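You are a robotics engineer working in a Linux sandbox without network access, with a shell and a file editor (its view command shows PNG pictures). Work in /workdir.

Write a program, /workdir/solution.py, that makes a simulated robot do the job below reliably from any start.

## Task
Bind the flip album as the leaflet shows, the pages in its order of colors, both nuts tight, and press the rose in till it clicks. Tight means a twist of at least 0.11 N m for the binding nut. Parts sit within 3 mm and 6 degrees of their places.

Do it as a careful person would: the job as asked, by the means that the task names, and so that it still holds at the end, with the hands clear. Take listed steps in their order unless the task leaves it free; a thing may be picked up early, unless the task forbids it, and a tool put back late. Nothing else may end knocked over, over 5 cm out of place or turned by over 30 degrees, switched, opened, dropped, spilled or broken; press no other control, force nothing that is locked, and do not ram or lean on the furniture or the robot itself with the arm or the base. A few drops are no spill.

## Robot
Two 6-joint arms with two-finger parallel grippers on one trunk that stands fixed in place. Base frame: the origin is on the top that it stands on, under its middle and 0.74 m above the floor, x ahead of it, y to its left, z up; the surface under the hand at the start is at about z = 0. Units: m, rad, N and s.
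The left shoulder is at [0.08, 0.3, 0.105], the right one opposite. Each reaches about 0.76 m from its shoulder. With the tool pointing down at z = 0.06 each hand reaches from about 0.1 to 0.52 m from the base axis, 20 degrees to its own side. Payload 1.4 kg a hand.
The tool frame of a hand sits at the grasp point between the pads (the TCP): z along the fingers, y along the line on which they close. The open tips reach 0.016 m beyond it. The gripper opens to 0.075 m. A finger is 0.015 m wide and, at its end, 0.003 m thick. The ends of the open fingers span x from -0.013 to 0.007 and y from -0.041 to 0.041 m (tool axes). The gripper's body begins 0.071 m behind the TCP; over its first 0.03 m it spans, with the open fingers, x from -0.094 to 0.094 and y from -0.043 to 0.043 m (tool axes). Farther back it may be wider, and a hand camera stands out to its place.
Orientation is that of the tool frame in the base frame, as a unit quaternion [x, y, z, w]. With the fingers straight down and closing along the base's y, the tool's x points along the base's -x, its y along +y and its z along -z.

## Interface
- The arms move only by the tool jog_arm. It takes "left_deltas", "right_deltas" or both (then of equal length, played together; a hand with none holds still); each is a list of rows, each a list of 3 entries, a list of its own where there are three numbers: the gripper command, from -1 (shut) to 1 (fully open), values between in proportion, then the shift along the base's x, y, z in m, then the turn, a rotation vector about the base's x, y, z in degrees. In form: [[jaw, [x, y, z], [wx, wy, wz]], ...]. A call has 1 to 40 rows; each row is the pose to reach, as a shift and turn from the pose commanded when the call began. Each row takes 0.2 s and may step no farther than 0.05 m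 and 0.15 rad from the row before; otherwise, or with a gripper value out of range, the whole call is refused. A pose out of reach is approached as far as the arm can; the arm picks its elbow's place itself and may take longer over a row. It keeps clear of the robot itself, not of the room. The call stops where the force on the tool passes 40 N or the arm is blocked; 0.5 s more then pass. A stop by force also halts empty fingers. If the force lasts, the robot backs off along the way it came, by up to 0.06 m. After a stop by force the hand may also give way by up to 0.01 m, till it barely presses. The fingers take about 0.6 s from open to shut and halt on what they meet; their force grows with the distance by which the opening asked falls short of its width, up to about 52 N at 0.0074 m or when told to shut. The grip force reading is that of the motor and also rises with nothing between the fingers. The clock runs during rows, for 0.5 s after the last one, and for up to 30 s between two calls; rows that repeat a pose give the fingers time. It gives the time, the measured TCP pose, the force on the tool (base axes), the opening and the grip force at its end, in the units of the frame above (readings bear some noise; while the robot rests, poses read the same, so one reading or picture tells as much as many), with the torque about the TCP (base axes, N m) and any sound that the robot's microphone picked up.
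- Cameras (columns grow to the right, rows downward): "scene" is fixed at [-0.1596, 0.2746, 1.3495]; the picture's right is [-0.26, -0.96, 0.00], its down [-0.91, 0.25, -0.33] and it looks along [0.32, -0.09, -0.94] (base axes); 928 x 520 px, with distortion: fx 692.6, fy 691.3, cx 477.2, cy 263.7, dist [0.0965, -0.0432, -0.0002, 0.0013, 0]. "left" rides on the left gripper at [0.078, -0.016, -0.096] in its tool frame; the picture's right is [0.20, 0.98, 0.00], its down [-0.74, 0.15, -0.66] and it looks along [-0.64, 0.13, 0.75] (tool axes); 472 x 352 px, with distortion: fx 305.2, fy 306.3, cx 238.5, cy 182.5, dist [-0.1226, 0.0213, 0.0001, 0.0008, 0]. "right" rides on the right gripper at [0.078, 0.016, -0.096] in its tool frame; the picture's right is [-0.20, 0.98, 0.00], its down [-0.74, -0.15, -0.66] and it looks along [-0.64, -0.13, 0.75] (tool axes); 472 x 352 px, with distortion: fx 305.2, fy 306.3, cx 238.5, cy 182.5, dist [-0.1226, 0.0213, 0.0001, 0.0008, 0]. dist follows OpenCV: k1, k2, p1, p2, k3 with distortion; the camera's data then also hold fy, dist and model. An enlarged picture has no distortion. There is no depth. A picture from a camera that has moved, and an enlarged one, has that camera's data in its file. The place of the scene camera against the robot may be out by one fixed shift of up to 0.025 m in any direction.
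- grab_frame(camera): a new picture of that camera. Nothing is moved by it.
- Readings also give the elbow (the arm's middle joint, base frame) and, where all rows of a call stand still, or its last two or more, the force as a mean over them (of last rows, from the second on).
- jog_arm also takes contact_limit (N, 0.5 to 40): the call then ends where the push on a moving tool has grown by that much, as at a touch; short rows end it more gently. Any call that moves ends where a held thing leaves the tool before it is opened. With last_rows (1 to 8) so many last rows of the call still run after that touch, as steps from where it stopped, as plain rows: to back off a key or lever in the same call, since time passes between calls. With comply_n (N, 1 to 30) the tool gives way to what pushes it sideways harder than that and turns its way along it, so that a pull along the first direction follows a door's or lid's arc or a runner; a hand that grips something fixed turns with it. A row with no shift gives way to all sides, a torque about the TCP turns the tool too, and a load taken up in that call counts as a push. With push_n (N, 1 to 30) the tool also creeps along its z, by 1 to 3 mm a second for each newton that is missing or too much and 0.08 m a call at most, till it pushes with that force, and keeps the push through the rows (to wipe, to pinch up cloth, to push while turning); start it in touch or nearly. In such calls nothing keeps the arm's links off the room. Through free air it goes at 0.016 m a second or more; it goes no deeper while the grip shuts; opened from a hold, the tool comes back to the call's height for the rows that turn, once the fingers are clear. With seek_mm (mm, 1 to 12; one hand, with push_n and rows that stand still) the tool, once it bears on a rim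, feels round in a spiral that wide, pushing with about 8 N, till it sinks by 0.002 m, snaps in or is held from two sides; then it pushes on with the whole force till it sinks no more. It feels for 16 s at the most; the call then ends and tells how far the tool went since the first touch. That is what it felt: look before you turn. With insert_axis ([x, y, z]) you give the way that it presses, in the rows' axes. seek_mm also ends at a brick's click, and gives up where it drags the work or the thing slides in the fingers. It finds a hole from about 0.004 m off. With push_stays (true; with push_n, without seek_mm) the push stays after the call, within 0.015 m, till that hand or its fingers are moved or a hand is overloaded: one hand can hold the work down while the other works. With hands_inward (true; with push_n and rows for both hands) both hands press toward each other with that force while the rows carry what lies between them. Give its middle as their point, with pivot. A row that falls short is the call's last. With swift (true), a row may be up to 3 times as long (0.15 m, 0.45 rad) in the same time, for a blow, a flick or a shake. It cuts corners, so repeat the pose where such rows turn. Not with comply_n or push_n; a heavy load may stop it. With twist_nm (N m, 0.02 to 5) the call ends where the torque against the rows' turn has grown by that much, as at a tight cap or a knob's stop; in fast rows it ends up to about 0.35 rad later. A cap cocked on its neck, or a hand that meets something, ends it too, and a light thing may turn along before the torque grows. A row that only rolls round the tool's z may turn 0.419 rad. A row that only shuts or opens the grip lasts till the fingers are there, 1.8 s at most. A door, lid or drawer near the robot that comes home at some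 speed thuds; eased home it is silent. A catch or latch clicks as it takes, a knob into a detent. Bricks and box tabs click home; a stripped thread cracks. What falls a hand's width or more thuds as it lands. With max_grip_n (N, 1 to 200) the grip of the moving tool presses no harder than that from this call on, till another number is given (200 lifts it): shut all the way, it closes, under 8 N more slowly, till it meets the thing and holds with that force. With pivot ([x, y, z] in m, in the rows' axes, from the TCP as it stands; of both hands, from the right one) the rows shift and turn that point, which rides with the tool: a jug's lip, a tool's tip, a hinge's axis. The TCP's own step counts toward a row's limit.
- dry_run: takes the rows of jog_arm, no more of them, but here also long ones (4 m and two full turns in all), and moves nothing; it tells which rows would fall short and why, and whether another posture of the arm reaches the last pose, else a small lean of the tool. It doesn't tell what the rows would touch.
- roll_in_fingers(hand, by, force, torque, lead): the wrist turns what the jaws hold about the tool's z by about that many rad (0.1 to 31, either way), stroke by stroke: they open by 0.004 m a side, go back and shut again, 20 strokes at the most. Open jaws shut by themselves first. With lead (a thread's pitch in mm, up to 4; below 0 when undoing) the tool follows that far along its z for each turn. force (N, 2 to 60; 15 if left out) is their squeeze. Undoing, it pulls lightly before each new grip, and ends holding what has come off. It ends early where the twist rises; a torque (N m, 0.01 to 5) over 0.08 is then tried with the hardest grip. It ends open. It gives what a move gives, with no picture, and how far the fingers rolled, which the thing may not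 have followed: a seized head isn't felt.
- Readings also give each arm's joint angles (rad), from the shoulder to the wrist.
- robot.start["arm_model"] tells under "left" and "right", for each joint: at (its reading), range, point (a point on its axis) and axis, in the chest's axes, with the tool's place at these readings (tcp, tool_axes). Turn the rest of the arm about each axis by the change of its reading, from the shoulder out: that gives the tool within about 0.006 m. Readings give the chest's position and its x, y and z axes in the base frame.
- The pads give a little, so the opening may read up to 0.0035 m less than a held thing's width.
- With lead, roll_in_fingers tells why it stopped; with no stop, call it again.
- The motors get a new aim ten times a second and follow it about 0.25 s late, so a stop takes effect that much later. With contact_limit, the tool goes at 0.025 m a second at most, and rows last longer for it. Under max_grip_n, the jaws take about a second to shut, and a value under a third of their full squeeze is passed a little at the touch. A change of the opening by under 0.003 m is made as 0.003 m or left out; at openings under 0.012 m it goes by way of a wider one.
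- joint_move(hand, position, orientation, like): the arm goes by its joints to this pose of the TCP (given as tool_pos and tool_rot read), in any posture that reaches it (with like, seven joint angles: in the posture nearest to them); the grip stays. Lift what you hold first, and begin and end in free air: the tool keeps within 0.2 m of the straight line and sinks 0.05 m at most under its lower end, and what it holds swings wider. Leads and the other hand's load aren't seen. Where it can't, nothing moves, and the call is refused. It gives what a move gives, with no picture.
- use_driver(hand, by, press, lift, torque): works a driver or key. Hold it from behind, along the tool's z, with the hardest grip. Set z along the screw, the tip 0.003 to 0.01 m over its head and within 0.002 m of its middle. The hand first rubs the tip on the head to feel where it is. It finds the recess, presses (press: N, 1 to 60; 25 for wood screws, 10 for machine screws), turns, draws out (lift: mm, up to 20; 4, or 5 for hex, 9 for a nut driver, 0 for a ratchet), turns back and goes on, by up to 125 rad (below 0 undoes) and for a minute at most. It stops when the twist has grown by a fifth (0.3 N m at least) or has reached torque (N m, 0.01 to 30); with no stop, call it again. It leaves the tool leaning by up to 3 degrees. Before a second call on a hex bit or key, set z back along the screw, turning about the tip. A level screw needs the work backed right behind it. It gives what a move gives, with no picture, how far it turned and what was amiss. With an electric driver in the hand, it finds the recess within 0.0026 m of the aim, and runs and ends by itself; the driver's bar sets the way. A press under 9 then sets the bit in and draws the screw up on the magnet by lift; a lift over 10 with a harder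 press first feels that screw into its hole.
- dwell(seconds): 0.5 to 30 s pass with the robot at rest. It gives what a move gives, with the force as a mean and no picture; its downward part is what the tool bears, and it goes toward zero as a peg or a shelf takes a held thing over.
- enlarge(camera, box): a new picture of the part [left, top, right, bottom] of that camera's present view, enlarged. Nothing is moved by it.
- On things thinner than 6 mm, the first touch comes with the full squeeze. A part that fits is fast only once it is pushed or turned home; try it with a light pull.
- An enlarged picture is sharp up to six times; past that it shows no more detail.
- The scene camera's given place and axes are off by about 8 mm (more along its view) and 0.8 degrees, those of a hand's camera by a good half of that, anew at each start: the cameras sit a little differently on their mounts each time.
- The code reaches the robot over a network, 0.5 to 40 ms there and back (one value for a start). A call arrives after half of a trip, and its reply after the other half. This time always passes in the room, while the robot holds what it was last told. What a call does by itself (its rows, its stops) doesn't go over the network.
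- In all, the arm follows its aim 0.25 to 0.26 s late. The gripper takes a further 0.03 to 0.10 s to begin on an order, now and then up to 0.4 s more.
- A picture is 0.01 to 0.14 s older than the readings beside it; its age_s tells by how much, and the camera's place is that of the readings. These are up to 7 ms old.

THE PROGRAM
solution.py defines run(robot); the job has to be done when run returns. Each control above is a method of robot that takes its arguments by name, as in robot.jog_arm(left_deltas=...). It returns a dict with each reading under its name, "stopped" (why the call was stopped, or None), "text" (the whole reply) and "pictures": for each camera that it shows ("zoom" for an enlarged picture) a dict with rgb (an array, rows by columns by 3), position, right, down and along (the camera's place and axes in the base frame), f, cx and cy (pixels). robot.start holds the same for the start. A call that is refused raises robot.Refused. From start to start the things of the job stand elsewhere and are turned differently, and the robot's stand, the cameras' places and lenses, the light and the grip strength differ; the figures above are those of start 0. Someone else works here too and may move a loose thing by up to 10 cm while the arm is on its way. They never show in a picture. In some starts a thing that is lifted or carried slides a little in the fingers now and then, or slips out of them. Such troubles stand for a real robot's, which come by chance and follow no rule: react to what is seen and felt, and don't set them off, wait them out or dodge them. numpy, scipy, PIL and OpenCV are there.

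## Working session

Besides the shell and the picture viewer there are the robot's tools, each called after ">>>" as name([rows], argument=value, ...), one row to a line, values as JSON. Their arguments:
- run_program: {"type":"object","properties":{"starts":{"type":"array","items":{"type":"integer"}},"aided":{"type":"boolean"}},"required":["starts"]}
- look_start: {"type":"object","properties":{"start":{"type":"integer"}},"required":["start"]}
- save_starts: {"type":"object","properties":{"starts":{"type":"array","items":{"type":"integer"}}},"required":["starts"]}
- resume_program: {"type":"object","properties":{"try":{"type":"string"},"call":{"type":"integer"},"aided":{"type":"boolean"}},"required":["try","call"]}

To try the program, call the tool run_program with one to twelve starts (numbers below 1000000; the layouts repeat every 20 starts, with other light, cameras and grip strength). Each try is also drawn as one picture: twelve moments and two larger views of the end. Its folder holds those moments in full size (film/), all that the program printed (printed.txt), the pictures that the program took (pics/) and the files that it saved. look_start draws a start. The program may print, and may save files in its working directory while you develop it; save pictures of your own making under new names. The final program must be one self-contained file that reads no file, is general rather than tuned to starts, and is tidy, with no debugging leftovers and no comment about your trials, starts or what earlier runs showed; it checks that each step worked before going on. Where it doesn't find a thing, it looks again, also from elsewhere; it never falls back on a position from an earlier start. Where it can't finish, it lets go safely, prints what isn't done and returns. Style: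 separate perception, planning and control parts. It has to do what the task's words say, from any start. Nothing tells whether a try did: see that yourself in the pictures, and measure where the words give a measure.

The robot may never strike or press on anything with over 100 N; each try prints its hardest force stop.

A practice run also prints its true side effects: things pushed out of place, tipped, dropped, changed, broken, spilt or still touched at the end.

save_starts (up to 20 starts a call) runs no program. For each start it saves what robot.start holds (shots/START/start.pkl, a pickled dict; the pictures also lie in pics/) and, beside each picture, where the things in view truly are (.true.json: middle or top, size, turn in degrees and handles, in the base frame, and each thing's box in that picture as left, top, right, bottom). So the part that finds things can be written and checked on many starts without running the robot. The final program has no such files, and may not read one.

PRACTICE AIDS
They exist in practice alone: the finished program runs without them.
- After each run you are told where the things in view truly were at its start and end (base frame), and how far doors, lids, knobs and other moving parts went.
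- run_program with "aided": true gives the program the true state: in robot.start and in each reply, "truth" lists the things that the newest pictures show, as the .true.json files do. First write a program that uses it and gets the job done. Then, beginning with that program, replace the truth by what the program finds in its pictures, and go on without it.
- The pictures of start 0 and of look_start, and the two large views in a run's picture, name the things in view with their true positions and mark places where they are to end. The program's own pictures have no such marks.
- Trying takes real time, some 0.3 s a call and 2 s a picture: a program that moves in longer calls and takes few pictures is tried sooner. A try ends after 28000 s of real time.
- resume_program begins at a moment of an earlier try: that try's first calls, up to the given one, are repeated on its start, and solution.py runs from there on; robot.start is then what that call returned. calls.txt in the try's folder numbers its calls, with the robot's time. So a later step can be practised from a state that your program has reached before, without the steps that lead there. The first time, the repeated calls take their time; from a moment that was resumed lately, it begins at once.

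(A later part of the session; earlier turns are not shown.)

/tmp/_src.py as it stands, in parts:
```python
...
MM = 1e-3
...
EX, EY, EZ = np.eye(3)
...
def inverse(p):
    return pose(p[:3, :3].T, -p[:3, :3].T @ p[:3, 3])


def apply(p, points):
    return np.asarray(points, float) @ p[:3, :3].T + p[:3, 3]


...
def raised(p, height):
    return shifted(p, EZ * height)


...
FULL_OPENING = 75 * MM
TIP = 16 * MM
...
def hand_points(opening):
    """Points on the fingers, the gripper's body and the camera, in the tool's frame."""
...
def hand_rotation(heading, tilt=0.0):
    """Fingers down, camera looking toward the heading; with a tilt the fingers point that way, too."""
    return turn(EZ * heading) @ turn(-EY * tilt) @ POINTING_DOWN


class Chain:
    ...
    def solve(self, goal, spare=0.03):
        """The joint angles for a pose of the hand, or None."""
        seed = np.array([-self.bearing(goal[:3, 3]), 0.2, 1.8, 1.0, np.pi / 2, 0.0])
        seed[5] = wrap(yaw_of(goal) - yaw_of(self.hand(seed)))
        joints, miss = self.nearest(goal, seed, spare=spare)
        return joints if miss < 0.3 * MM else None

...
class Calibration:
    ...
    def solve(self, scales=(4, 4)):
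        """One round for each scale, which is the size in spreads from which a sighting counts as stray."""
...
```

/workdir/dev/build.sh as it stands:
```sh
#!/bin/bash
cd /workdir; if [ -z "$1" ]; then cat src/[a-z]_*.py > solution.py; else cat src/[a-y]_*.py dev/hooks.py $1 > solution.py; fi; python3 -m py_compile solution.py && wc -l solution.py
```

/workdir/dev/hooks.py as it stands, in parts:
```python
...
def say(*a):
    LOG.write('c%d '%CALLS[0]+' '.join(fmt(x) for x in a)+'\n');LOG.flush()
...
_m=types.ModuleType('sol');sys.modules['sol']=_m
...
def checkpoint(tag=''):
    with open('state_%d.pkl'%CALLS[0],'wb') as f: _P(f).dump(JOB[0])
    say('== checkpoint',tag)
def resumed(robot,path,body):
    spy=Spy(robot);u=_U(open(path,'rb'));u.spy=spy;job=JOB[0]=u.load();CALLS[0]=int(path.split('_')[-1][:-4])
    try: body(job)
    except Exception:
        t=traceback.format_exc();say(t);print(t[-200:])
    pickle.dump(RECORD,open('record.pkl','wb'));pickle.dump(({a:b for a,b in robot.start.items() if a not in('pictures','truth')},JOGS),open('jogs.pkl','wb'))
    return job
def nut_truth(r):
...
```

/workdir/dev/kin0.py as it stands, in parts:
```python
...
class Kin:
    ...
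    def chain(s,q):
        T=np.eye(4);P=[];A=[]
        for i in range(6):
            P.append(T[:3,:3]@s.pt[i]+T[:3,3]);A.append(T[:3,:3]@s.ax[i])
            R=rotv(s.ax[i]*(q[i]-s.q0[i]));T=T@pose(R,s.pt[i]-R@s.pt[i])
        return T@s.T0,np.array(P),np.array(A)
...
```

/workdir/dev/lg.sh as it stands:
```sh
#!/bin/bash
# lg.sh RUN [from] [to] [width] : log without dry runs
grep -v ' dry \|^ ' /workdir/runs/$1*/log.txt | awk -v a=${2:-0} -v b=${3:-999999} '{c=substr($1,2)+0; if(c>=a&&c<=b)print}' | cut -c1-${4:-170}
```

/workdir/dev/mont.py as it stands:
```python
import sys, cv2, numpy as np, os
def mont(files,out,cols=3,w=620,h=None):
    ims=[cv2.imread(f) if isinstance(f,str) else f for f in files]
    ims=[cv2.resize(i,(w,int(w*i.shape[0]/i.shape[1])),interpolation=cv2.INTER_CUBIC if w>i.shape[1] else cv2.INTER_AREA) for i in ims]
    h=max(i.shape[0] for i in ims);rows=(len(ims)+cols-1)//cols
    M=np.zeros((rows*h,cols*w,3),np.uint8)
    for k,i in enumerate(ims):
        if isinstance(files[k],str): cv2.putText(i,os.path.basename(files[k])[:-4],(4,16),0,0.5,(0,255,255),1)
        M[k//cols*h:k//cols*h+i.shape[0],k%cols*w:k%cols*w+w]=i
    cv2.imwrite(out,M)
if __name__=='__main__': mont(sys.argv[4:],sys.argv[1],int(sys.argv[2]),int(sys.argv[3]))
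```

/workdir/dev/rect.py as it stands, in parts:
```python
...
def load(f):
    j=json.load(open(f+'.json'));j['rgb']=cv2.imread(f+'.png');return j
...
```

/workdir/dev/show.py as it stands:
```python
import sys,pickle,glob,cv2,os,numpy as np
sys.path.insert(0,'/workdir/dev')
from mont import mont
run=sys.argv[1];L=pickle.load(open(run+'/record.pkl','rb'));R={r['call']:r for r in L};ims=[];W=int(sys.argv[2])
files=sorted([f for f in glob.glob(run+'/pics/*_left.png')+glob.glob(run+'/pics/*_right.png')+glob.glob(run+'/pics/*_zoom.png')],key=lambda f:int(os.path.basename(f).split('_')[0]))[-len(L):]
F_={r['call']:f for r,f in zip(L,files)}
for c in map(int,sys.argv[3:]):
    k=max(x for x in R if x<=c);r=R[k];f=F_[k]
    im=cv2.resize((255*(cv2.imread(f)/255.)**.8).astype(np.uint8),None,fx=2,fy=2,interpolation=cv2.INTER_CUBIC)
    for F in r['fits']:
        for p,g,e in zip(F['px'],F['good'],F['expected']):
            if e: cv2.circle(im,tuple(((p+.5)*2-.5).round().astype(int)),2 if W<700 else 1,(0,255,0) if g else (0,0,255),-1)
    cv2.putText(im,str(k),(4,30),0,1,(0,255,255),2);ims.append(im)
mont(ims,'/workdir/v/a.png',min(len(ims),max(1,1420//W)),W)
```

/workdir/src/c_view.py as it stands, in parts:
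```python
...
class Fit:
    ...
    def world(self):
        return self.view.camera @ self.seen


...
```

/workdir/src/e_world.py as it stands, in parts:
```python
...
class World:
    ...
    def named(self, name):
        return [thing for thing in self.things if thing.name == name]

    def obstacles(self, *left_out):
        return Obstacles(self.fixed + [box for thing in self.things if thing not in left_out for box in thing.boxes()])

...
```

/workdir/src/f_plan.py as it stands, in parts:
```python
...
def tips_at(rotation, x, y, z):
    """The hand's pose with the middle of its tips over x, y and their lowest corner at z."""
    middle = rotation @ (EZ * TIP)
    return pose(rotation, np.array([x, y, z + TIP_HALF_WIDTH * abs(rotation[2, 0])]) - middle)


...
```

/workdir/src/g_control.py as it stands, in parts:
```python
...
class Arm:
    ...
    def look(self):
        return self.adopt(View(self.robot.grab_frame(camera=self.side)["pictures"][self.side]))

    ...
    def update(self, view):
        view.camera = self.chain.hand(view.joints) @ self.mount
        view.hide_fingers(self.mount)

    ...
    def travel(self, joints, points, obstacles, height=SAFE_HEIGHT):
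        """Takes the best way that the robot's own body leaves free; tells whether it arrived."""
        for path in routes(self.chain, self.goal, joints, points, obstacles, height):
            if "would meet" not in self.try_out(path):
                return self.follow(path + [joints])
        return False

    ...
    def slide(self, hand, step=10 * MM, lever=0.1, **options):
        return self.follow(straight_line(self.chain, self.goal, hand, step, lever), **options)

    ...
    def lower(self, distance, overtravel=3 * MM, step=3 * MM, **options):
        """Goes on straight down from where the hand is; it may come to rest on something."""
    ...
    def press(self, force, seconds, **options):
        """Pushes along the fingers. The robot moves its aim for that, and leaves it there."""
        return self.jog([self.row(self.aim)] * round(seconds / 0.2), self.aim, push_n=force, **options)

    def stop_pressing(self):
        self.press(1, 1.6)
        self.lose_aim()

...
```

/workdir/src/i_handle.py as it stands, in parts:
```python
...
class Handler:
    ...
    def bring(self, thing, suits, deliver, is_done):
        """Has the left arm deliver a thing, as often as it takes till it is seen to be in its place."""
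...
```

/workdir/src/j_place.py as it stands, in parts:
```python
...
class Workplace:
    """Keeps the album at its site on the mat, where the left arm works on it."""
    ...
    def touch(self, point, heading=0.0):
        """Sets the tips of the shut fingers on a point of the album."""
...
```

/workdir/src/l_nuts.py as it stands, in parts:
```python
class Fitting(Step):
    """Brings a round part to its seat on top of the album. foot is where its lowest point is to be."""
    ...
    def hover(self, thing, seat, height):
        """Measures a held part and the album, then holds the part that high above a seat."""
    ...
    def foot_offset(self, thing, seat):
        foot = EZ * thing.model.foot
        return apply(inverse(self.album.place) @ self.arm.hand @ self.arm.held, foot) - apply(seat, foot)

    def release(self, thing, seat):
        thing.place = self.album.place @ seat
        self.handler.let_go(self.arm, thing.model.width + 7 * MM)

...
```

```bash
cd /workdir && dev/lg.sh 036 | grep -v checkpoint | head -130
```

```text
c730 close nut 0.9044 52 0.8157 [0.1884 -0.184 0.018] 0.8717 4.894
c735 grip nut 0 0.0215 11.6 (1.5 0.0 -1.2 | 0.1 -0.1 0.4)
c737 held 0.8462 36 (0.2 -0.1 0.6 | 0.3 0.6 -0.0)
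c737    moved (0.7 -0.2 0.0 | 0.3 0.6 -0.0)
c738 rearrange nut right [0.22 0.06 0.0131] 0 0
c742 held 0.9487 40 (-0.8 0.1 0.9 | 0.1 -0.2 -0.0)
c742    moved (-0.0 0.0 -0.0 | 0.1 -0.2 -0.0)
c754 close nut 0.9778 54 0.8081 [0.2198 0.0614 0.0173] 1.476 4.078
c760 close nut 0.9776 52 0.7612 [0.2209 0.058 0.0188] 0.5235 5.672
c764 grip nut 8.538e-07 0.0207 16.4 (-0.7 0.1 -0.4 | -0.2 0.2 0.2)
c766 held 1 38 (0.2 0.4 0.3 | -0.0 0.1 0.0)
c766    moved (0.5 0.4 0.0 | -0.0 0.1 0.0)
c771 held 0.8674 33 (-0.3 -0.1 0.3 | -0.0 0.2 -0.0)
c771    moved (-0.0 -0.0 -0.0 | -0.0 0.2 -0.0)
c771 posts 0.836 158 (0.3 0.3 -0.2 | -0.0 -0.0 0.0)
c773    hover [-0.3 0.1 8.1]
c775    in [-0.3 1.1 -0.1] [0.4 -0.8 3.2]
c781 sight back 0.8332 200 (0.5 0.2 -0.7 | -0.1 -0.1 0.4) 5.084 0.1448
c782 close nut 0.7262 45 0.5988 [0.3033 0.1903 0.0657] 0.8323 52.56
c782 seated nut [0.2 -1.6 -0.9] 0
c785 album 0.9642 136 (-1.1 -1.3 -0.5 | 0.1 0.0 0.8) album [0.278, 0.167] -122 t0 |  nut (-45 20) z54 rel 354 t0
c789    off (0.4 -1.0 -0.0 | 0.4 -0.0 -0.1)
c792    roll True 4.104 tw 0.01 0.08 [-0.8 3.6 23.2] 0.0207 -3.629
c793    roll True 3.057 tw 0.04 0.08 [-1.4 2.4 23.2] 0.0203 -4.175
c794    roll True 2.007 tw 0.04 0.08 [-0.7 -1 23.6] 0.0203 -3.423
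c795    roll True 0.9503 tw 0.09 0.08 [-5 -1.9 22.9] 0.0203 -4.297
c796    eased [-5.6 -0.5 5.6] -2.388
c797    open [-1.1 0.3 1.4] -8.856
c801 album 0.9566 142 (-1.6 2.2 0.2 | 0.0 0.0 -1.7) album [0.28, 0.167] -124 t0 |  nut (-46 20) z53 rel 118 t0
c804    off (-0.2 2.3 0.0 | 0.1 -0.1 -0.2)
c807    roll True 4.107 tw 0.01 0.04 [1.7 3.7 23.9] 0.0207 -3.212
c808    roll True 3.06 tw 0.01 0.04 [-2.2 1.8 24.3] 0.0203 -4.233
c809    roll True 2.012 tw 0.04 0.025 [-0.7 -1.2 22.7] 0.0203 -4.422
c810    roll True 0.9546 tw 0.04 0.04 [-4.8 -2 23.2] 0.0203 -6.514
c811    eased [-5 -0.2 6.1] -3.705
c812    open [0.6 -1.6 4.9] -9.007
c816 album 0.9699 143 (0.6 0.2 -0.0 | 0.1 -0.0 -0.8) album [0.281, 0.167] -124 t0 |  nut (-45 20) z52 rel 238 t0
c822    off (1.2 -1.2 0.9 | 0.3 0.2 -0.1)
c825    roll True 4.1 tw 0.02 0.04 [-1.6 4.8 23.2] 0.0207 -4.29
c826    roll True 3.055 tw 0.07 0.04 [-2.9 1.4 23.1] 0.0203 -4.973
c827    roll True 2.008 tw 0.05 0.04 [0.6 -0.2 23.2] 0.0203 -4.78
c828    roll True 0.9541 tw 0.03 0.04 [-4.7 -1.3 21.1] 0.0203 -6.915
c829    eased [-4.9 0 5.1] -3.879
c830    open [-1.6 -1.1 2.7] -9.206
c834 album 0.9733 141 (-0.6 2.0 0.0 | 0.1 -0.0 -1.4) album [0.283, 0.166] -126 t0 |  nut (-46 20) z52 rel 358 t0
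c842    off (0.2 0.8 -0.1 | 0.3 0.4 0.1)
c845    roll True 4.104 tw -0.03 0.04 [-2 5.1 24.2] 0.0207 -3.466
c846    roll True 3.061 tw 0.05 0.04 [-1.3 0.7 23.4] 0.0203 -4.067
c847    roll True 2.006 tw 0.08 0.04 [1.2 -1.7 23.5] 0.0203 -4.96
c848    roll True 0.9524 tw 0.07 0.04 [-4.3 -2.5 21.6] 0.0203 -5.729
c849    eased [-5.5 -0.1 5.8] -4.227
c850    open [-1.6 0.1 3.3] -8.925
c854 album 0.9668 147 (-0.7 1.6 0.2 | 0.1 -0.0 -0.4) album [0.284, 0.166] -126 t0 |  nut (-45 21) z51 rel 118 t0
c857    off (-1.3 1.4 0.1 | -0.3 -0.4 -0.3)
c860    roll True 4.104 tw -0.04 0.04 [-1.3 4.5 22.8] 0.0207 -3.543
c861    roll True 3.06 tw 0.07 0.04 [-1.1 1.3 22.6] 0.0203 -4.211
c862    roll True 2.008 tw 0.1 0.04 [1.1 -1.8 24.2] 0.0207 -5.229
c863    roll True 0.9511 tw 0.04 0.04 [-5.2 -2 22.3] 0.0203 -6.243
c864    eased [-5 -0.4 5.9] -4.519
c865    open [-2.4 1.8 2.3] -8.824
c869 album 0.9716 149 (0.3 1.0 -0.3 | 0.0 0.0 0.0) album [0.285, 0.165] -126 t0 |  nut (-45 21) z51 rel 239 t0
c872    off (-0.7 -0.0 0.1 | 0.1 -0.3 0.1)
c875    roll True 4.103 tw -0.01 0.04 [-1.5 4.8 24.2] 0.0207 -3.678
c876    roll True 3.06 tw 0.01 0.04 [-0.4 -0.3 23.5] 0.0203 -4.296
c877    roll True 2.012 tw 0.07 0.04 [-0.6 -0.4 23.8] 0.0203 -5.053
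c878    roll True 0.9562 tw 0.05 0.04 [-5.5 -3.4 22.6] 0.0203 -6.153
c879    eased [-4.6 -1.1 6.7] -4.53
c880    open [-2.3 -0.1 3.4] -8.408
c884 album 0.977 150 (-0.7 1.8 0.2 | 0.0 0.0 -0.2) album [0.287, 0.164] -126 t0 |  nut (-46 20) z50 rel 359 t0
c889    off (-0.1 -1.1 0.9 | 0.3 0.0 0.2)
c892    roll True 4.105 tw 0.03 0.04 [-1.9 4.8 22.9] 0.0207 -4.309
c893    roll True 3.063 tw 0.02 0.04 [-2.5 0.5 22.9] 0.0203 -5.154
c894    roll True 2.01 tw 0.05 0.04 [-0.4 -2.2 23.8] 0.0203 -5.905
c895    roll True 0.9563 tw 0.06 0.04 [-5.2 -2.8 23.2] 0.0203 -7.104
c896    eased [-5 -2.4 6.4] -5.232
c897    open [-2.5 -1.4 4.9] -9.423
c901 album 0.9761 152 (-1.9 2.8 0.0 | 0.0 -0.0 -1.1) album [0.29, 0.164] -127 t0 |  nut (-45 20) z50 rel 120 t0
c907    off (0.3 1.3 1.2 | -0.0 0.3 -0.1)
c910    roll True 4.108 tw -0.01 0.04 [-2.1 5.4 23.6] 0.0207 -5.058
c911    roll True 3.064 tw 0.04 0.04 [-2.8 1.5 21.4] 0.0203 -6.031
c912    roll True 2.012 tw 0.06 0.04 [0 -1.3 23.9] 0.0203 -6.815
c913    roll True 0.9645 tw 0.08 0.04 [-5.1 -2.9 22.2] 0.0203 -7.697
c914    eased [-5.6 -0.7 5.9] -6.14
c915    open [-2.6 -0.4 4.1] -9.108
c919 album 0.975 151 (-0.0 2.2 -0.2 | 0.0 -0.0 -0.1) album [0.292, 0.163] -127 t0 |  nut (-45 20) z49 rel 240 t0
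c926    off (0.2 -0.8 -0.2 | 0.4 0.3 -0.2)
c929    roll True 4.107 tw 0.01 0.04 [-0.4 4.1 22.9] 0.0207 -3.284
c930    roll True 3.065 tw 0.04 0.04 [-0.2 0.2 24.2] 0.0203 -4.23
c931    roll True 2.01 tw 0.06 0.04 [-1.3 -1.4 23.1] 0.0203 -5.019
c932    roll True 0.9607 tw 0.08 0.04 [-6.5 -2 22.7] 0.0203 -6.234
c933    eased [-6.4 -0.3 6.5] -4.103
c934    open [-1.8 -0.5 3.5] -9.267
c938 album 0.9408 146 (-1.8 2.3 -0.1 | -0.0 0.0 -0.7) album [0.294, 0.163] -128 t0 |  nut (-45 21) z49 rel 1 t0
c943    off (0.4 -0.4 0.4 | -0.0 0.2 0.2)
c946 !! jog_arm stopped in row 5 (left hand): the torque grew by the amount asked; the commanded pose is now the measured one {'stopped in row 5 (left hand)': 'the torque
c946    roll False 4.1 tw -0.17 0.04 [3.2 0.3 3] 0.0203 -0.862
c947 !! jog_arm stopped in row 3 (left hand): the torque grew by the amount asked; the commanded pose is now the measured one {'stopped in row 3 (left hand)': 'the torque
c947    roll False 3.687 tw -0.15 0.04 [3.4 -0.5 3] 0.0203 -0.8193
c948 !! jog_arm stopped in row 3 (left hand): the torque grew by the amount asked; the commanded pose is now the measured one {'stopped in row 3 (left hand)': 'the torque
c948    roll False 3.583 tw -0.16 0.04 [4.3 0.6 2.9] 0.0203 -0.9893
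c949 !! jog_arm stopped in row 3 (left hand): the torque grew by the amount asked; the commanded pose is now the measured one {'stopped in row 3 (left hand)': 'the torque
c949    roll False 3.422 tw -0.11 0.04 [3.7 -0.8 1.5] 0.0203 -0.9757
c950 !! jog_arm stopped in row 3 (left hand): the torque grew by the amount asked; the commanded pose is now the measured one {'stopped in row 3 (left hand)': 'the torque
c950    roll False 3.257 tw 0 0.04 [2.6 -0.4 0.4] 0.0203 -0.9173
c951 !! jog_arm stopped in row 3 (left hand): the torque grew by the amount asked; the commanded pose is now the measured one {'stopped in row 3 (left hand)': 'the torque
c951    roll False 3.109 tw -0.09 0.04 [-0.1 0.3 1.5] 0.0203 -1.038
c952 !! jog_arm stopped in row 3 (left hand): the torque grew by the amount asked; the commanded pose is now the measured one {'stopped in row 3 (left hand)': 'the torque
c952    roll False 2.933 tw -0.1 0.04 [2.2 -0.9 1.4] 0.0203 -1.09
c953 !! jog_arm stopped in row 3 (left hand): the torque grew by the amount asked; the commanded pose is now the measured one {'stopped in row 3 (left hand)': 'the torque
c953    roll False 2.789 tw -0.02 0.04 [0.6 -0.7 0.3] 0.0203 -1.032
c954 !! jog_arm stopped in row 3 (left hand): the torque grew by the amount asked; the commanded pose is now the measured one {'stopped in row 3 (left hand)': 'the torque
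c954    roll False 2.641 tw -0.08 0.04 [1.3 -0.7 0.4] 0.0203 -1.119
c955 !! jog_arm stopped in row 3 (left hand): the torque grew by the amount asked; the commanded pose is now the measured one {'stopped in row 3 (left hand)': 'the torque
c955    roll False 2.525 tw -0.07 0.04 [1.1 -0.4 -0.2] 0.0203 -0.9945
c956 !! jog_arm stopped in row 3 (left hand): the torque grew by the amount asked; the commanded pose is now the measured one {'stopped in row 3 (left hand)': 'the torque
c956    roll False 2.438 tw -0.04 0.035 [0.3 -0.4 0.4] 0.0203 -0.9757
c957 !! jog_arm stopped in row 3 (left hand): the torque grew by the amount asked; the commanded pose is now the measured one {'stopped in row 3 (left hand)': 'the torque
c957    roll False 2.336 tw -0.05 0.03 [-0.7 -0.8 -0.1] 0.0203 -1.073
c958 !! jog_arm stopped in row 3 (left hand): the torque grew by the amount asked; the commanded pose is now the measured one {'stopped in row 3 (left hand)': 'the torque
c958    roll False 2.262 tw -0.07 0.03 [0.7 -1.5 -0.4] 0.0203 -1.054
c959 !! jog_arm stopped in row 3 (left hand): the torque grew by the amount asked; the commanded pose is now the measured one {'stopped in row 3 (left hand)': 'the torque
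c959    roll False 2.193 tw -0.08 0.03 [-0.4 0.2 -0.6] 0.0203 -1.144
c960 !! jog_arm stopped in row 3 (left hand): the torque grew by the amount asked; the commanded pose is now the measured one {'stopped in row 3 (left hand)': 'the torque
c960    roll False 2.096 tw -0.09 0.025 [-2.3 1.5 0.3] 0.0203 -1.114
c961 !! jog_arm stopped in row 3 (left hand): the torque grew by the amount asked; the commanded pose is now the measured one {'stopped in row 3 (left hand)': 'the torque
c961    roll False 2.017 tw -0.06 0.02 [-3.3 1.6 -0.1] 0.0203 -1.082
c962 !! jog_arm stopped in row 3 (left hand): the torque grew by the amount asked; the commanded pose is now the measured one {'stopped in row 3 (left hand)': 'the torque
c962    roll False 1.93 tw -0.07 0.02 [-3.1 1.1 1.4] 0.0203 -1.154
c963 !! jog_arm stopped in row 3 (left hand): the torque grew by the amount asked; the commanded pose is now the measured one {'stopped in row 3 (left hand)': 'the torque
c963    roll False 1.778 tw -0.13 0.02 [-3.7 2.2 -0.2] 0.0203 -1.189
```

```bash
cd /workdir && for r in 024_start12 024_start3 035_start12 036_start12; do echo $r; ls -l --time-style=full-iso runs/$r/ | awk '{print $7,$9}' | sort | cut -c1-8,19- | sed -n '2p;$p'; ls runs/$r/pics | wc -l; done; ls -l --time-style=full-iso solution.py; du -sh runs; df -h /workdir | tail -1
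```

```text
024_start12
00:00:00 calls.txt
16:28:47 film
300
024_start3
00:00:00 calls.txt
16:15:42 film
144
035_start12
00:00:00 calls.txt
20:03:32 film
218
036_start12
00:00:00 calls.txt
21:35:05 film
140
-rw-r--r-- 1 agent agent 117986 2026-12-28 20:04:40.863627405 +0000 solution.py
1.2G	runs
/dev/vda        252G  2.6G   79G   4% /
```

```bash
cd /workdir && for r in runs/02[0-9]_* runs/03*; do echo $r $(stat -c %y $r/film | cut -c12-19) $(tail -1 $r/calls.txt | cut -d' ' -f1-2) ; done; ls -l --time-style=full-iso dev/n*.py | awk '{print $7,$9}' | cut -c1-8,19-
```

```text
runs/020_start20 15:50:37 51 81.9
runs/020_start24 15:50:37 45 76.2
runs/020_start26 15:50:35 51 84.8
runs/020_start29 15:50:42 45 79.4
runs/020_start34 15:50:38 48 81.0
runs/020_start38 15:50:23 39 54.9
runs/021_start40 15:55:07 67 105.1
runs/021_start44 15:55:22 67 105.9
runs/021_start46 15:55:09 67 109.5
runs/021_start49 15:55:05 58 104.7
runs/021_start54 15:55:15 67 111.9
runs/021_start58 15:55:26 94 109.6
runs/022_start58 15:58:36 1200 47.1
runs/023_start12 16:12:40 66 60.0
runs/023_start3 16:12:40 66 59.0
runs/024_start12 16:28:47 718 826.1
runs/024_start3 16:15:42 162 150.5
runs/025_start12 16:47:48 884 946.7
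runs/026_start12 16:50:58 768 888.2
runs/027_start12 16:59:42 787 968.7
runs/028_start12 17:38:46 835 1059.1
runs/029_start12 18:05:04 835 1021.8
runs/030_start12 18:27:40 901 1153.1
runs/031_start12 18:52:17 915 1153.4
runs/032_start12 19:03:37 929 1168.0
runs/033_start12 19:12:08 923 1159.2
runs/034_start12 19:37:35 732 836.4
runs/035_start12 20:03:32 1288 1162.2
runs/036_start12 21:35:05 1344 1744.7
16:49:20 dev/n1.py
17:00:35 dev/n2.py
18:05:34 dev/n3.py
19:05:19 dev/n4.py
19:19:45 dev/n5.py
```

```bash
cd /workdir && sed -n '797,812p' runs/036_start12/calls.txt | tr '\n' ';'; echo; cat > dev/r1.py <<'E'
class Stacker: pass
_m.Stacker=Stacker
def body(job):
    for a in job.arms:
        for c in (a.chain,a.chain.plain): c.high=c.high-c.SAG_RESERVE
    job.work=Workplace.__new__(Workplace);job.work.__dict__.update(job.stacker.__dict__);del job.stacker
    f=Fitting(job.work);arm=f.arm;album=f.album;rose=f.world.named('rose')[0];foot=np.array([40,-10,39])*MM
    def rep(tag,seat):
        t=arm.reply['text'];o=f.foot_offset(rose,seat)*1e3;F=arm.force;op=arm.opening;arm.look();say(tag,o,F,op,nut_truth(arm.robot),t[:100].replace('\n',' '))
    def deliver(rose,seat):
        checkpoint('rose held')
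        f.hover(rose,seat,6.5*MM);rep('hover',seat)
        arm.lower(f.foot_offset(rose,seat)[2]-1*MM,overtravel=0,step=1.5*MM);rep('low',seat)
        checkpoint('rose low')
        for n in (4,8,12,16,22):
            arm.press(n,1.4);say(arm.reply['text'].replace('\n',' | ')[:900]);rep('press %d'%n,seat)
        arm.stop_pressing();f.release(rose,seat)
    f.bring(rose,foot,deliver)
    checkpoint('end')
def run(robot): resumed(robot,'/workdir/runs/024_start12/state_718.pkl',body)
E
dev/build.sh dev/r1.py
```

```text
797 929.6 s jog_arm;798 931.1 s jog_arm;799 931.2 s dry_run;800 939.6 s jog_arm;801 939.6 s grab_frame;802 940.8 s jog_arm;803 941.7 s jog_arm;804 943.2 s jog_arm;805 944.8 s jog_arm;806 946.5 s jog_arm;807 949.8 s jog_arm;808 952.8 s jog_arm;809 955.7 s jog_arm;810 958.5 s jog_arm;811 960.6 s jog_arm;812 962.1 s jog_arm;
2374 solution.py
```

>>> resume_program(try="024_start12", call=718, aided=true)

```text
start 12: the program ran to its end; ended at 876 s after 43 calls; force stops 0; side effects: none; picture: runs/037_start12/film.png
truly, at the start (base frame, m): back cover middle [0.278, 0.164, 0.033], turned -72.0 degrees; spacer strip middle [0.443, 0.248, 0.017], turned -1.0 degrees; album page middle [0.342, -0.025, 0.019], turned -91.0 degrees; spacer strip middle [0.442, 0.205, 0.017], turned -1.0 degrees; album page middle [0.264, 0.347, 0.019], turned -91.0 degrees; spacer strip middle [0.441, 0.162, 0.017], turned -1.0 degrees; album page middle [0.428, -0.027, 0.019], turned -91.0 degrees; spacer strip middle [0.44, 0.119, 0.017], turned -1.0 degrees; album page middle [0.436, 0.343, 0.019], turned -91.0 degrees; spacer strip middle [0.439, 0.076, 0.017], turned -1.0 degrees; album page middle [0.256, -0.023, 0.017], turned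 -91.0 degrees; front cover middle [0.35, 0.349, 0.017], turned -91.0 degrees; binding nut middle [0.313, -0.169, 0.015], turned -33.0 degrees; binding nut middle [0.207, -0.183, 0.015], turned -75.0 degrees; paper rose middle [0.336, 0.432, 0.016], turned -133.0 degrees; page rest middle [0.35, 0.349, 0.011], turned -91.0 degrees
truly, at the end (base frame, m): back cover middle [0.279, 0.167, 0.033], turned -123.0 degrees; spacer strip middle [0.296, 0.156, 0.012], turned -123.0 degrees; album page middle [0.277, 0.163, 0.017], turned -122.0 degrees; spacer strip middle [0.296, 0.156, 0.019], turned -123.0 degrees; album page middle [0.277, 0.163, 0.024], turned -123.0 degrees; spacer strip middle [0.296, 0.156, 0.026], turned -122.0 degrees; album page middle [0.277, 0.163, 0.031], turned -122.0 degrees; spacer strip middle [0.296, 0.156, 0.033], turned -122.0 degrees; album page middle [0.277, 0.163, 0.038], turned -122.0 degrees; spacer strip middle [0.296, 0.156, 0.04], turned -123.0 degrees; album page middle [0.277, 0.163, 0.043], turned -123.0 degrees; front cover middle [0.279, 0.167, 0.047], turned -123.0 degrees; binding nut middle [0.313, -0.169, 0.015], turned -33.0 degrees; binding nut middle [0.207, -0.183, 0.015], turned -75.0 degrees; paper rose middle [0.249, 0.139, 0.056], turned -110.0 degrees; spacer rest middle [0.441, 0.171, 0.011], turned -91.0 degrees
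```

```bash
cd /workdir && dev/lg.sh 037 0 99999 420 | head -70
```

```text
c722 close rose 0.925 47 0.7651 [0.3579 0.4847 0.0189] 3.799 7.758
c726 grip rose 0 0.0215 16.7 (-1.5 0.4 -0.5 | 0.2 -0.1 0.2)
c728 held 0.96 36 (-0.3 0.5 0.3 | 0.3 0.4 0.0)
c728    moved (-0.1 0.6 -0.0 | 0.3 0.4 0.0)
c729 == checkpoint rose held
c733 held 0.9407 35 (-0.9 -0.1 1.6 | 0.2 -0.6 -0.0)
c733    moved (0.1 0.1 0.0 | 0.2 -0.6 -0.0)
c733 posts 0.9201 98 (2.1 0.5 -0.5 | -0.0 0.0 -0.1)
c739    hover [0.8 0.6 8.9]
c740 hover [0.8 0.6 8.9] [0.6 0.8 2] 0.0215 album [0.277, 0.167] -123 t0 | rose (40 -9) z55 rel 12 t1 time: 856.1 left_tool_pos: [0.2384, 0.1288, 0.0719] left_tool_rot: [0.919, 0.394, -0.026, 0.016] lef
c742 low [-0.1 0.1 0.8] [0.5 -0.9 3.6] 0.0215 album [0.277, 0.167] -123 t0 | rose (40 -10) z47 rel 12 t1 time: 857.9 left_tool_pos: [0.2384, 0.13, 0.0637] left_tool_rot: [0.918, 0.394, -0.026, 0.016] left_
c742 == checkpoint rose low
c743 time: 859.8 | left_tool_pos: [0.2384, 0.1298, 0.0635] | left_tool_rot: [0.918, 0.394, -0.026, 0.016] | left_wrist_force: [0.2, -1.0, 6.2] | left_mean force: [0.56, -1.04, 6.43] | left_wrist_torque: [0.0, 0.01, 0.01] | left_opening: 0.0215 | left_grip_force: 16.2 | left_joint angles: [0.901, -0.068, 0.0, 2.129, 1.063, 1.513, -1.429] | left_elbow: [0.0611, 0.299, 0.3681] | right_tool_pos: [0.4028, -0.297, 0.1262] 
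c744 press 4 [0.0266 0.2212 0.4629] [0.2 -1 6.2] 0.0215 album [0.277, 0.167] -123 t0 | rose (40 -10) z47 rel 12 t1 time: 859.8 left_tool_pos: [0.2384, 0.1298, 0.0635] left_tool_rot: [0.918, 0.394, -0.026, 0.016] lef
c745 time: 861.8 | left_tool_pos: [0.2387, 0.1294, 0.0632] | left_tool_rot: [0.918, 0.395, -0.024, 0.016] | left_wrist_force: [0.4, -1.4, 10.5] | left_mean force: [0.26, -1.37, 10.03] | left_wrist_torque: [0.0, -0.01, -0.05] | left_opening: 0.0215 | left_grip_force: 16.0 | left_joint angles: [0.901, -0.068, 0.0, 2.131, 1.061, 1.517, -1.428] | left_elbow: [0.0611, 0.299, 0.3681] | right_tool_pos: [0.4028, -0.297, 0.12
c746 press 8 [-0.143 0.6246 0.1737] [0.4 -1.4 10.5] 0.0215 album [0.278, 0.167] -123 t0 | rose (40 -10) z47 rel 12 t0 time: 861.8 left_tool_pos: [0.2387, 0.1294, 0.0632] left_tool_rot: [0.918, 0.395, -0.024, 0.016] lef
c747 time: 863.7 | left_tool_pos: [0.2389, 0.1295, 0.0627] | left_tool_rot: [0.918, 0.396, -0.019, 0.02] | left_wrist_force: [-1.5, -1.2, 12.7] | left_mean force: [-0.45, -1.11, 12.95] | left_wrist_torque: [0.01, -0.02, -0.03] | left_opening: 0.0215 | left_grip_force: 16.3 | left_joint angles: [0.906, -0.077, 0.0, 2.142, 1.049, 1.524, -1.422] | left_elbow: [0.06, 0.3001, 0.368] | right_tool_pos: [0.4028, -0.297, 0.12
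c748 press 12 [-0.4 0.9 -0.3] [-1.5 -1.2 12.7] 0.0215 album [0.278, 0.167] -123 t0 | rose (40 -10) z47 rel 12 t1 time: 863.7 left_tool_pos: [0.2389, 0.1295, 0.0627] left_tool_rot: [0.918, 0.396, -0.019, 0.02] left
c749 time: 865.7 | left_tool_pos: [0.239, 0.1297, 0.0622] | left_tool_rot: [0.918, 0.396, -0.018, 0.021] | left_wrist_force: [-1.7, -0.7, 17.0] | left_mean force: [-1.43, -1.19, 16.74] | left_wrist_torque: [-0.02, -0.02, -0.03] | left_opening: 0.0215 | left_grip_force: 16.4 | left_joint angles: [0.906, -0.077, 0.0, 2.143, 1.044, 1.527, -1.421] | left_elbow: [0.06, 0.3001, 0.368] | right_tool_pos: [0.4028, -0.297, 0.1
c750 press 16 [-0.6 1.2 -0.7] [-1.7 -0.7 17] 0.0215 album [0.278, 0.167] -123 t0 | rose (39 -9) z46 rel 12 t1 time: 865.7 left_tool_pos: [0.239, 0.1297, 0.0622] left_tool_rot: [0.918, 0.396, -0.018, 0.021] left
c751 time: 867.6 | left_tool_pos: [0.2393, 0.1296, 0.0615] | left_tool_rot: [0.918, 0.396, -0.011, 0.025] | left_wrist_force: [-4.0, -0.9, 23.1] | left_mean force: [-3.49, -0.59, 21.79] | left_wrist_torque: [0.16, 0.14, 0.0] | left_opening: 0.0215 | left_grip_force: 16.6 | left_joint angles: [0.913, -0.086, 0.0, 2.157, 1.028, 1.538, -1.414] | left_elbow: [0.058, 0.3018, 0.3681] | right_tool_pos: [0.4028, -0.297, 0.12
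c752 press 22 [-0.9 1.7 -1.5] [-4 -0.9 23.1] 0.0215 album [0.279, 0.167] -123 t0 | rose (40 -10) z46 rel 12 t2 time: 867.6 left_tool_pos: [0.2393, 0.1296, 0.0615] left_tool_rot: [0.918, 0.396, -0.011, 0.025] lef
c760 sight back 0.7333 199 (-3.7 1.2 -0.3 | -0.1 -0.1 -0.0) 5.173 0.1325
c761 close rose 0.8667 51 0.7122 [0.234 0.1374 0.0574] 3.962 46.3
c761 seated rose [3.4 1.8 1.9] 0
c761 == checkpoint end
```

```bash
cd /workdir && grep '^c75[1] \|^c749 ' runs/037_start12/log.txt | cut -c380-1000; grep -c '!!' runs/037_start12/log.txt; python3 - <<'E'
import pickle
s,J=pickle.load(open('runs/037_start12/jogs.pkl','rb'))
K=set()
for c,n,k,r in J:
    new=set(r)-K;K|=new
    if new and c>720: print(c,new)
E
python3 dev/show.py runs/037_start12 470 733 740 742 752 760 761
```

```text
8] | right_tool_pos: [0.4028, -0.297, 0.1262] | right_tool_rot: [0.003, 1.0, -0.002, -0.003] | right_wrist_force: [0.0, -0.3, -0.5] | right_mean force: [-0.1, -0.05, 0.06] | right_wrist_torque: [-0.02, 0.02, 0.0] | right_opening: 0.0749 | right_grip_force: 0.0 | right_joint angles: [0.009, 0.459, 0.0, 1.255, 1.433, 1.574, 0.014] | right_elbow: [0.197, -0.2989, 0.3419] | left joints allow a turn about the tool's z of: [0.524, -3.665] | chest position: [-0.0001, -0.0, 0.1048] | chest axes: [[1.0, 0.0, 0.0001], [0.0, 1.0, 0
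] | right_tool_pos: [0.4028, -0.297, 0.1262] | right_tool_rot: [0.003, 1.0, -0.002, -0.003] | right_wrist_force: [0.3, -0.3, 0.2] | right_mean force: [0.05, 0.02, 0.16] | right_wrist_torque: [0.01, -0.01, 0.0] | right_opening: 0.0749 | right_grip_force: 0.1 | right_joint angles: [0.009, 0.459, 0.0, 1.255, 1.433, 1.574, 0.014] | right_elbow: [0.197, -0.2989, 0.3419] | left joints allow a turn about the tool's z of: [0.524, -3.665] | chest position: [-0.0001, -0.0, 0.1048] | chest axes: [[1.0, 0.0, 0.0002], [0.0, 1.0, 0.00
0
726 {'left_mean force', 'right_mean force'}
```

View /workdir/v/a.png

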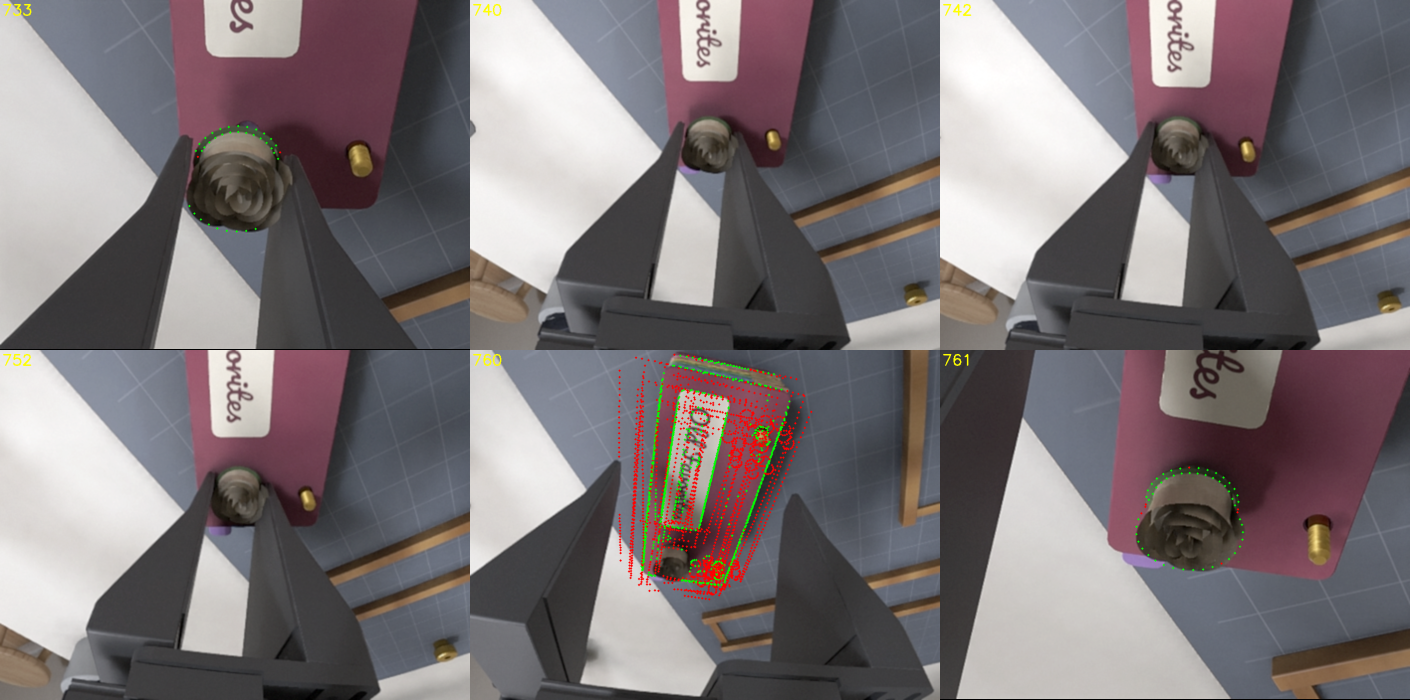

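```bash
cd /workdir && cat > dev/r2.py <<'E'
def body(job):
    f=Fitting(job.work);arm=f.arm;album=f.album;keys=set(arm.reply)
    def rep(tag):
        r=arm.reply;o=apply(inverse(album.place)@arm.hand,EZ*TIP)*1e3;F=arm.force;op=arm.opening;arm.look();say(tag,o,F,op,nut_truth(arm.robot),[l for l in r['text'].split('\n') if not l.startswith(('left','right','chest','time'))])
    H=album.place@tips_at(hand_rotation(0),.04,-.01,.075)
    arm.travel(arm.chain.solve(H),hand_points(FULL_OPENING),f.world.obstacles(album),height=.07)
    job.work.touch((.04,-.01,.060));rep('touch')
    checkpoint('touch')
    for n in (4,8,12,16,20,25,30):
        arm.press(n,1.4);rep('press %d'%n)
    arm.stop_pressing();arm.slide(raised(arm.hand,.02));rep('up')
def run(robot): resumed(robot,'/workdir/runs/037_start12/state_761.pkl',body)
E
dev/build.sh dev/r2.py
```

```text
2366 solution.py
```

>>> resume_program(try="037_start12", call=761, aided=true)

```text
start 12: the program ran to its end; ended at 907 s after 29 calls; force stops 0; side effects: none; picture: runs/038_start12/film.png
truly, at the start (base frame, m): back cover middle [0.278, 0.164, 0.033], turned -72.0 degrees; spacer strip middle [0.443, 0.248, 0.017], turned -1.0 degrees; album page middle [0.342, -0.025, 0.019], turned -91.0 degrees; spacer strip middle [0.442, 0.205, 0.017], turned -1.0 degrees; album page middle [0.264, 0.347, 0.019], turned -91.0 degrees; spacer strip middle [0.441, 0.162, 0.017], turned -1.0 degrees; album page middle [0.428, -0.027, 0.019], turned -91.0 degrees; spacer strip middle [0.44, 0.119, 0.017], turned -1.0 degrees; album page middle [0.436, 0.343, 0.019], turned -91.0 degrees; spacer strip middle [0.439, 0.076, 0.017], turned -1.0 degrees; album page middle [0.256, -0.023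, 0.017], turned -91.0 degrees; front cover middle [0.35, 0.349, 0.017], turned -91.0 degrees; binding nut middle [0.313, -0.169, 0.015], turned -33.0 degrees; binding nut middle [0.207, -0.183, 0.015], turned -75.0 degrees; paper rose middle [0.336, 0.432, 0.016], turned -133.0 degrees; page rest middle [0.35, 0.349, 0.011], turned -91.0 degrees
truly, at the end (base frame, m): back cover middle [0.282, 0.167, 0.033], turned -122.0 degrees; album page middle [0.28, 0.164, 0.017], turned -122.0 degrees; album page middle [0.28, 0.163, 0.024], turned -122.0 degrees; album page middle [0.28, 0.163, 0.031], turned -122.0 degrees; album page middle [0.28, 0.163, 0.038], turned -122.0 degrees; album page middle [0.281, 0.164, 0.043], turned -122.0 degrees; front cover middle [0.283, 0.168, 0.047], turned -122.0 degrees; binding nut middle [0.313, -0.169, 0.015], turned -33.0 degrees; binding nut middle [0.207, -0.183, 0.015], turned -75.0 degrees; paper rose middle [0.253, 0.139, 0.055], turned -110.0 degrees; page rest middle [0.342, -0.021, 0.011], turned -91.0 degrees; spacer rest middle [0.441, 0.171, 0.011], turned -91.0 degrees; page rest middle [0.35, 0.349, 0.011], turned -91.0 degrees; project board middle [0.481, 0.161, 0.003], turned -91.0 degrees; leaflet middle [0.661, 0.157, 0.139], turned -91.0 degrees
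```

```bash
cd /workdir && dev/lg.sh 038 0 99999 300 | head -70
```

```text
c773 touch [39.1 -9.6 60.9] [0.7 0 4.2] 0 album [0.279, 0.167] -122 t0 | rose (39 -10) z46 rel 12 t0 []
c773 == checkpoint touch
c775 press 4 [38.7 -9.5 60.6] [0.1 -1.4 6.8] 0 album [0.279, 0.167] -122 t0 | rose (39 -10) z46 rel 12 t0 []
c776 !! jog_arm None {'heard': 'snap'}
c777 press 8 [38.9 -9.6 59.3] [-0.1 -0.4 9.1] 0 album [0.279, 0.167] -122 t0 | rose (39 -10) z44 rel 12 t1 ['heard: snap']
c779 press 12 [38.6 -9.3 59] [1 -1.3 13] 0 album [0.28, 0.167] -122 t0 | rose (40 -11) z44 rel 12 t1 []
c781 press 16 [37.8 -9.3 58.4] [-1 -2.3 17.6] 0 album [0.28, 0.167] -122 t0 | rose (39 -10) z44 rel 12 t1 []
c783 press 20 [37.9 -9 57.7] [-2.8 -0.7 21.1] 0 album [0.281, 0.167] -122 t0 | rose (40 -11) z44 rel 12 t2 []
c785 press 25 [37.6 -8.7 56] [-4 -1.5 24.5] 0 album [0.281, 0.167] -122 t0 | rose (39 -10) z44 rel 12 t2 []
c787 press 30 [36.7 -9.9 52.6] [-5.3 -0.5 31] 0 album [0.282, 0.167] -122 t0 | rose (39 -10) z43 rel 12 t2 []
c790 up [37.7 -10 70.5] [-2.1 1.1 -2] 0 album [0.282, 0.167] -122 t0 | rose (39 -10) z45 rel 12 t0 []
```

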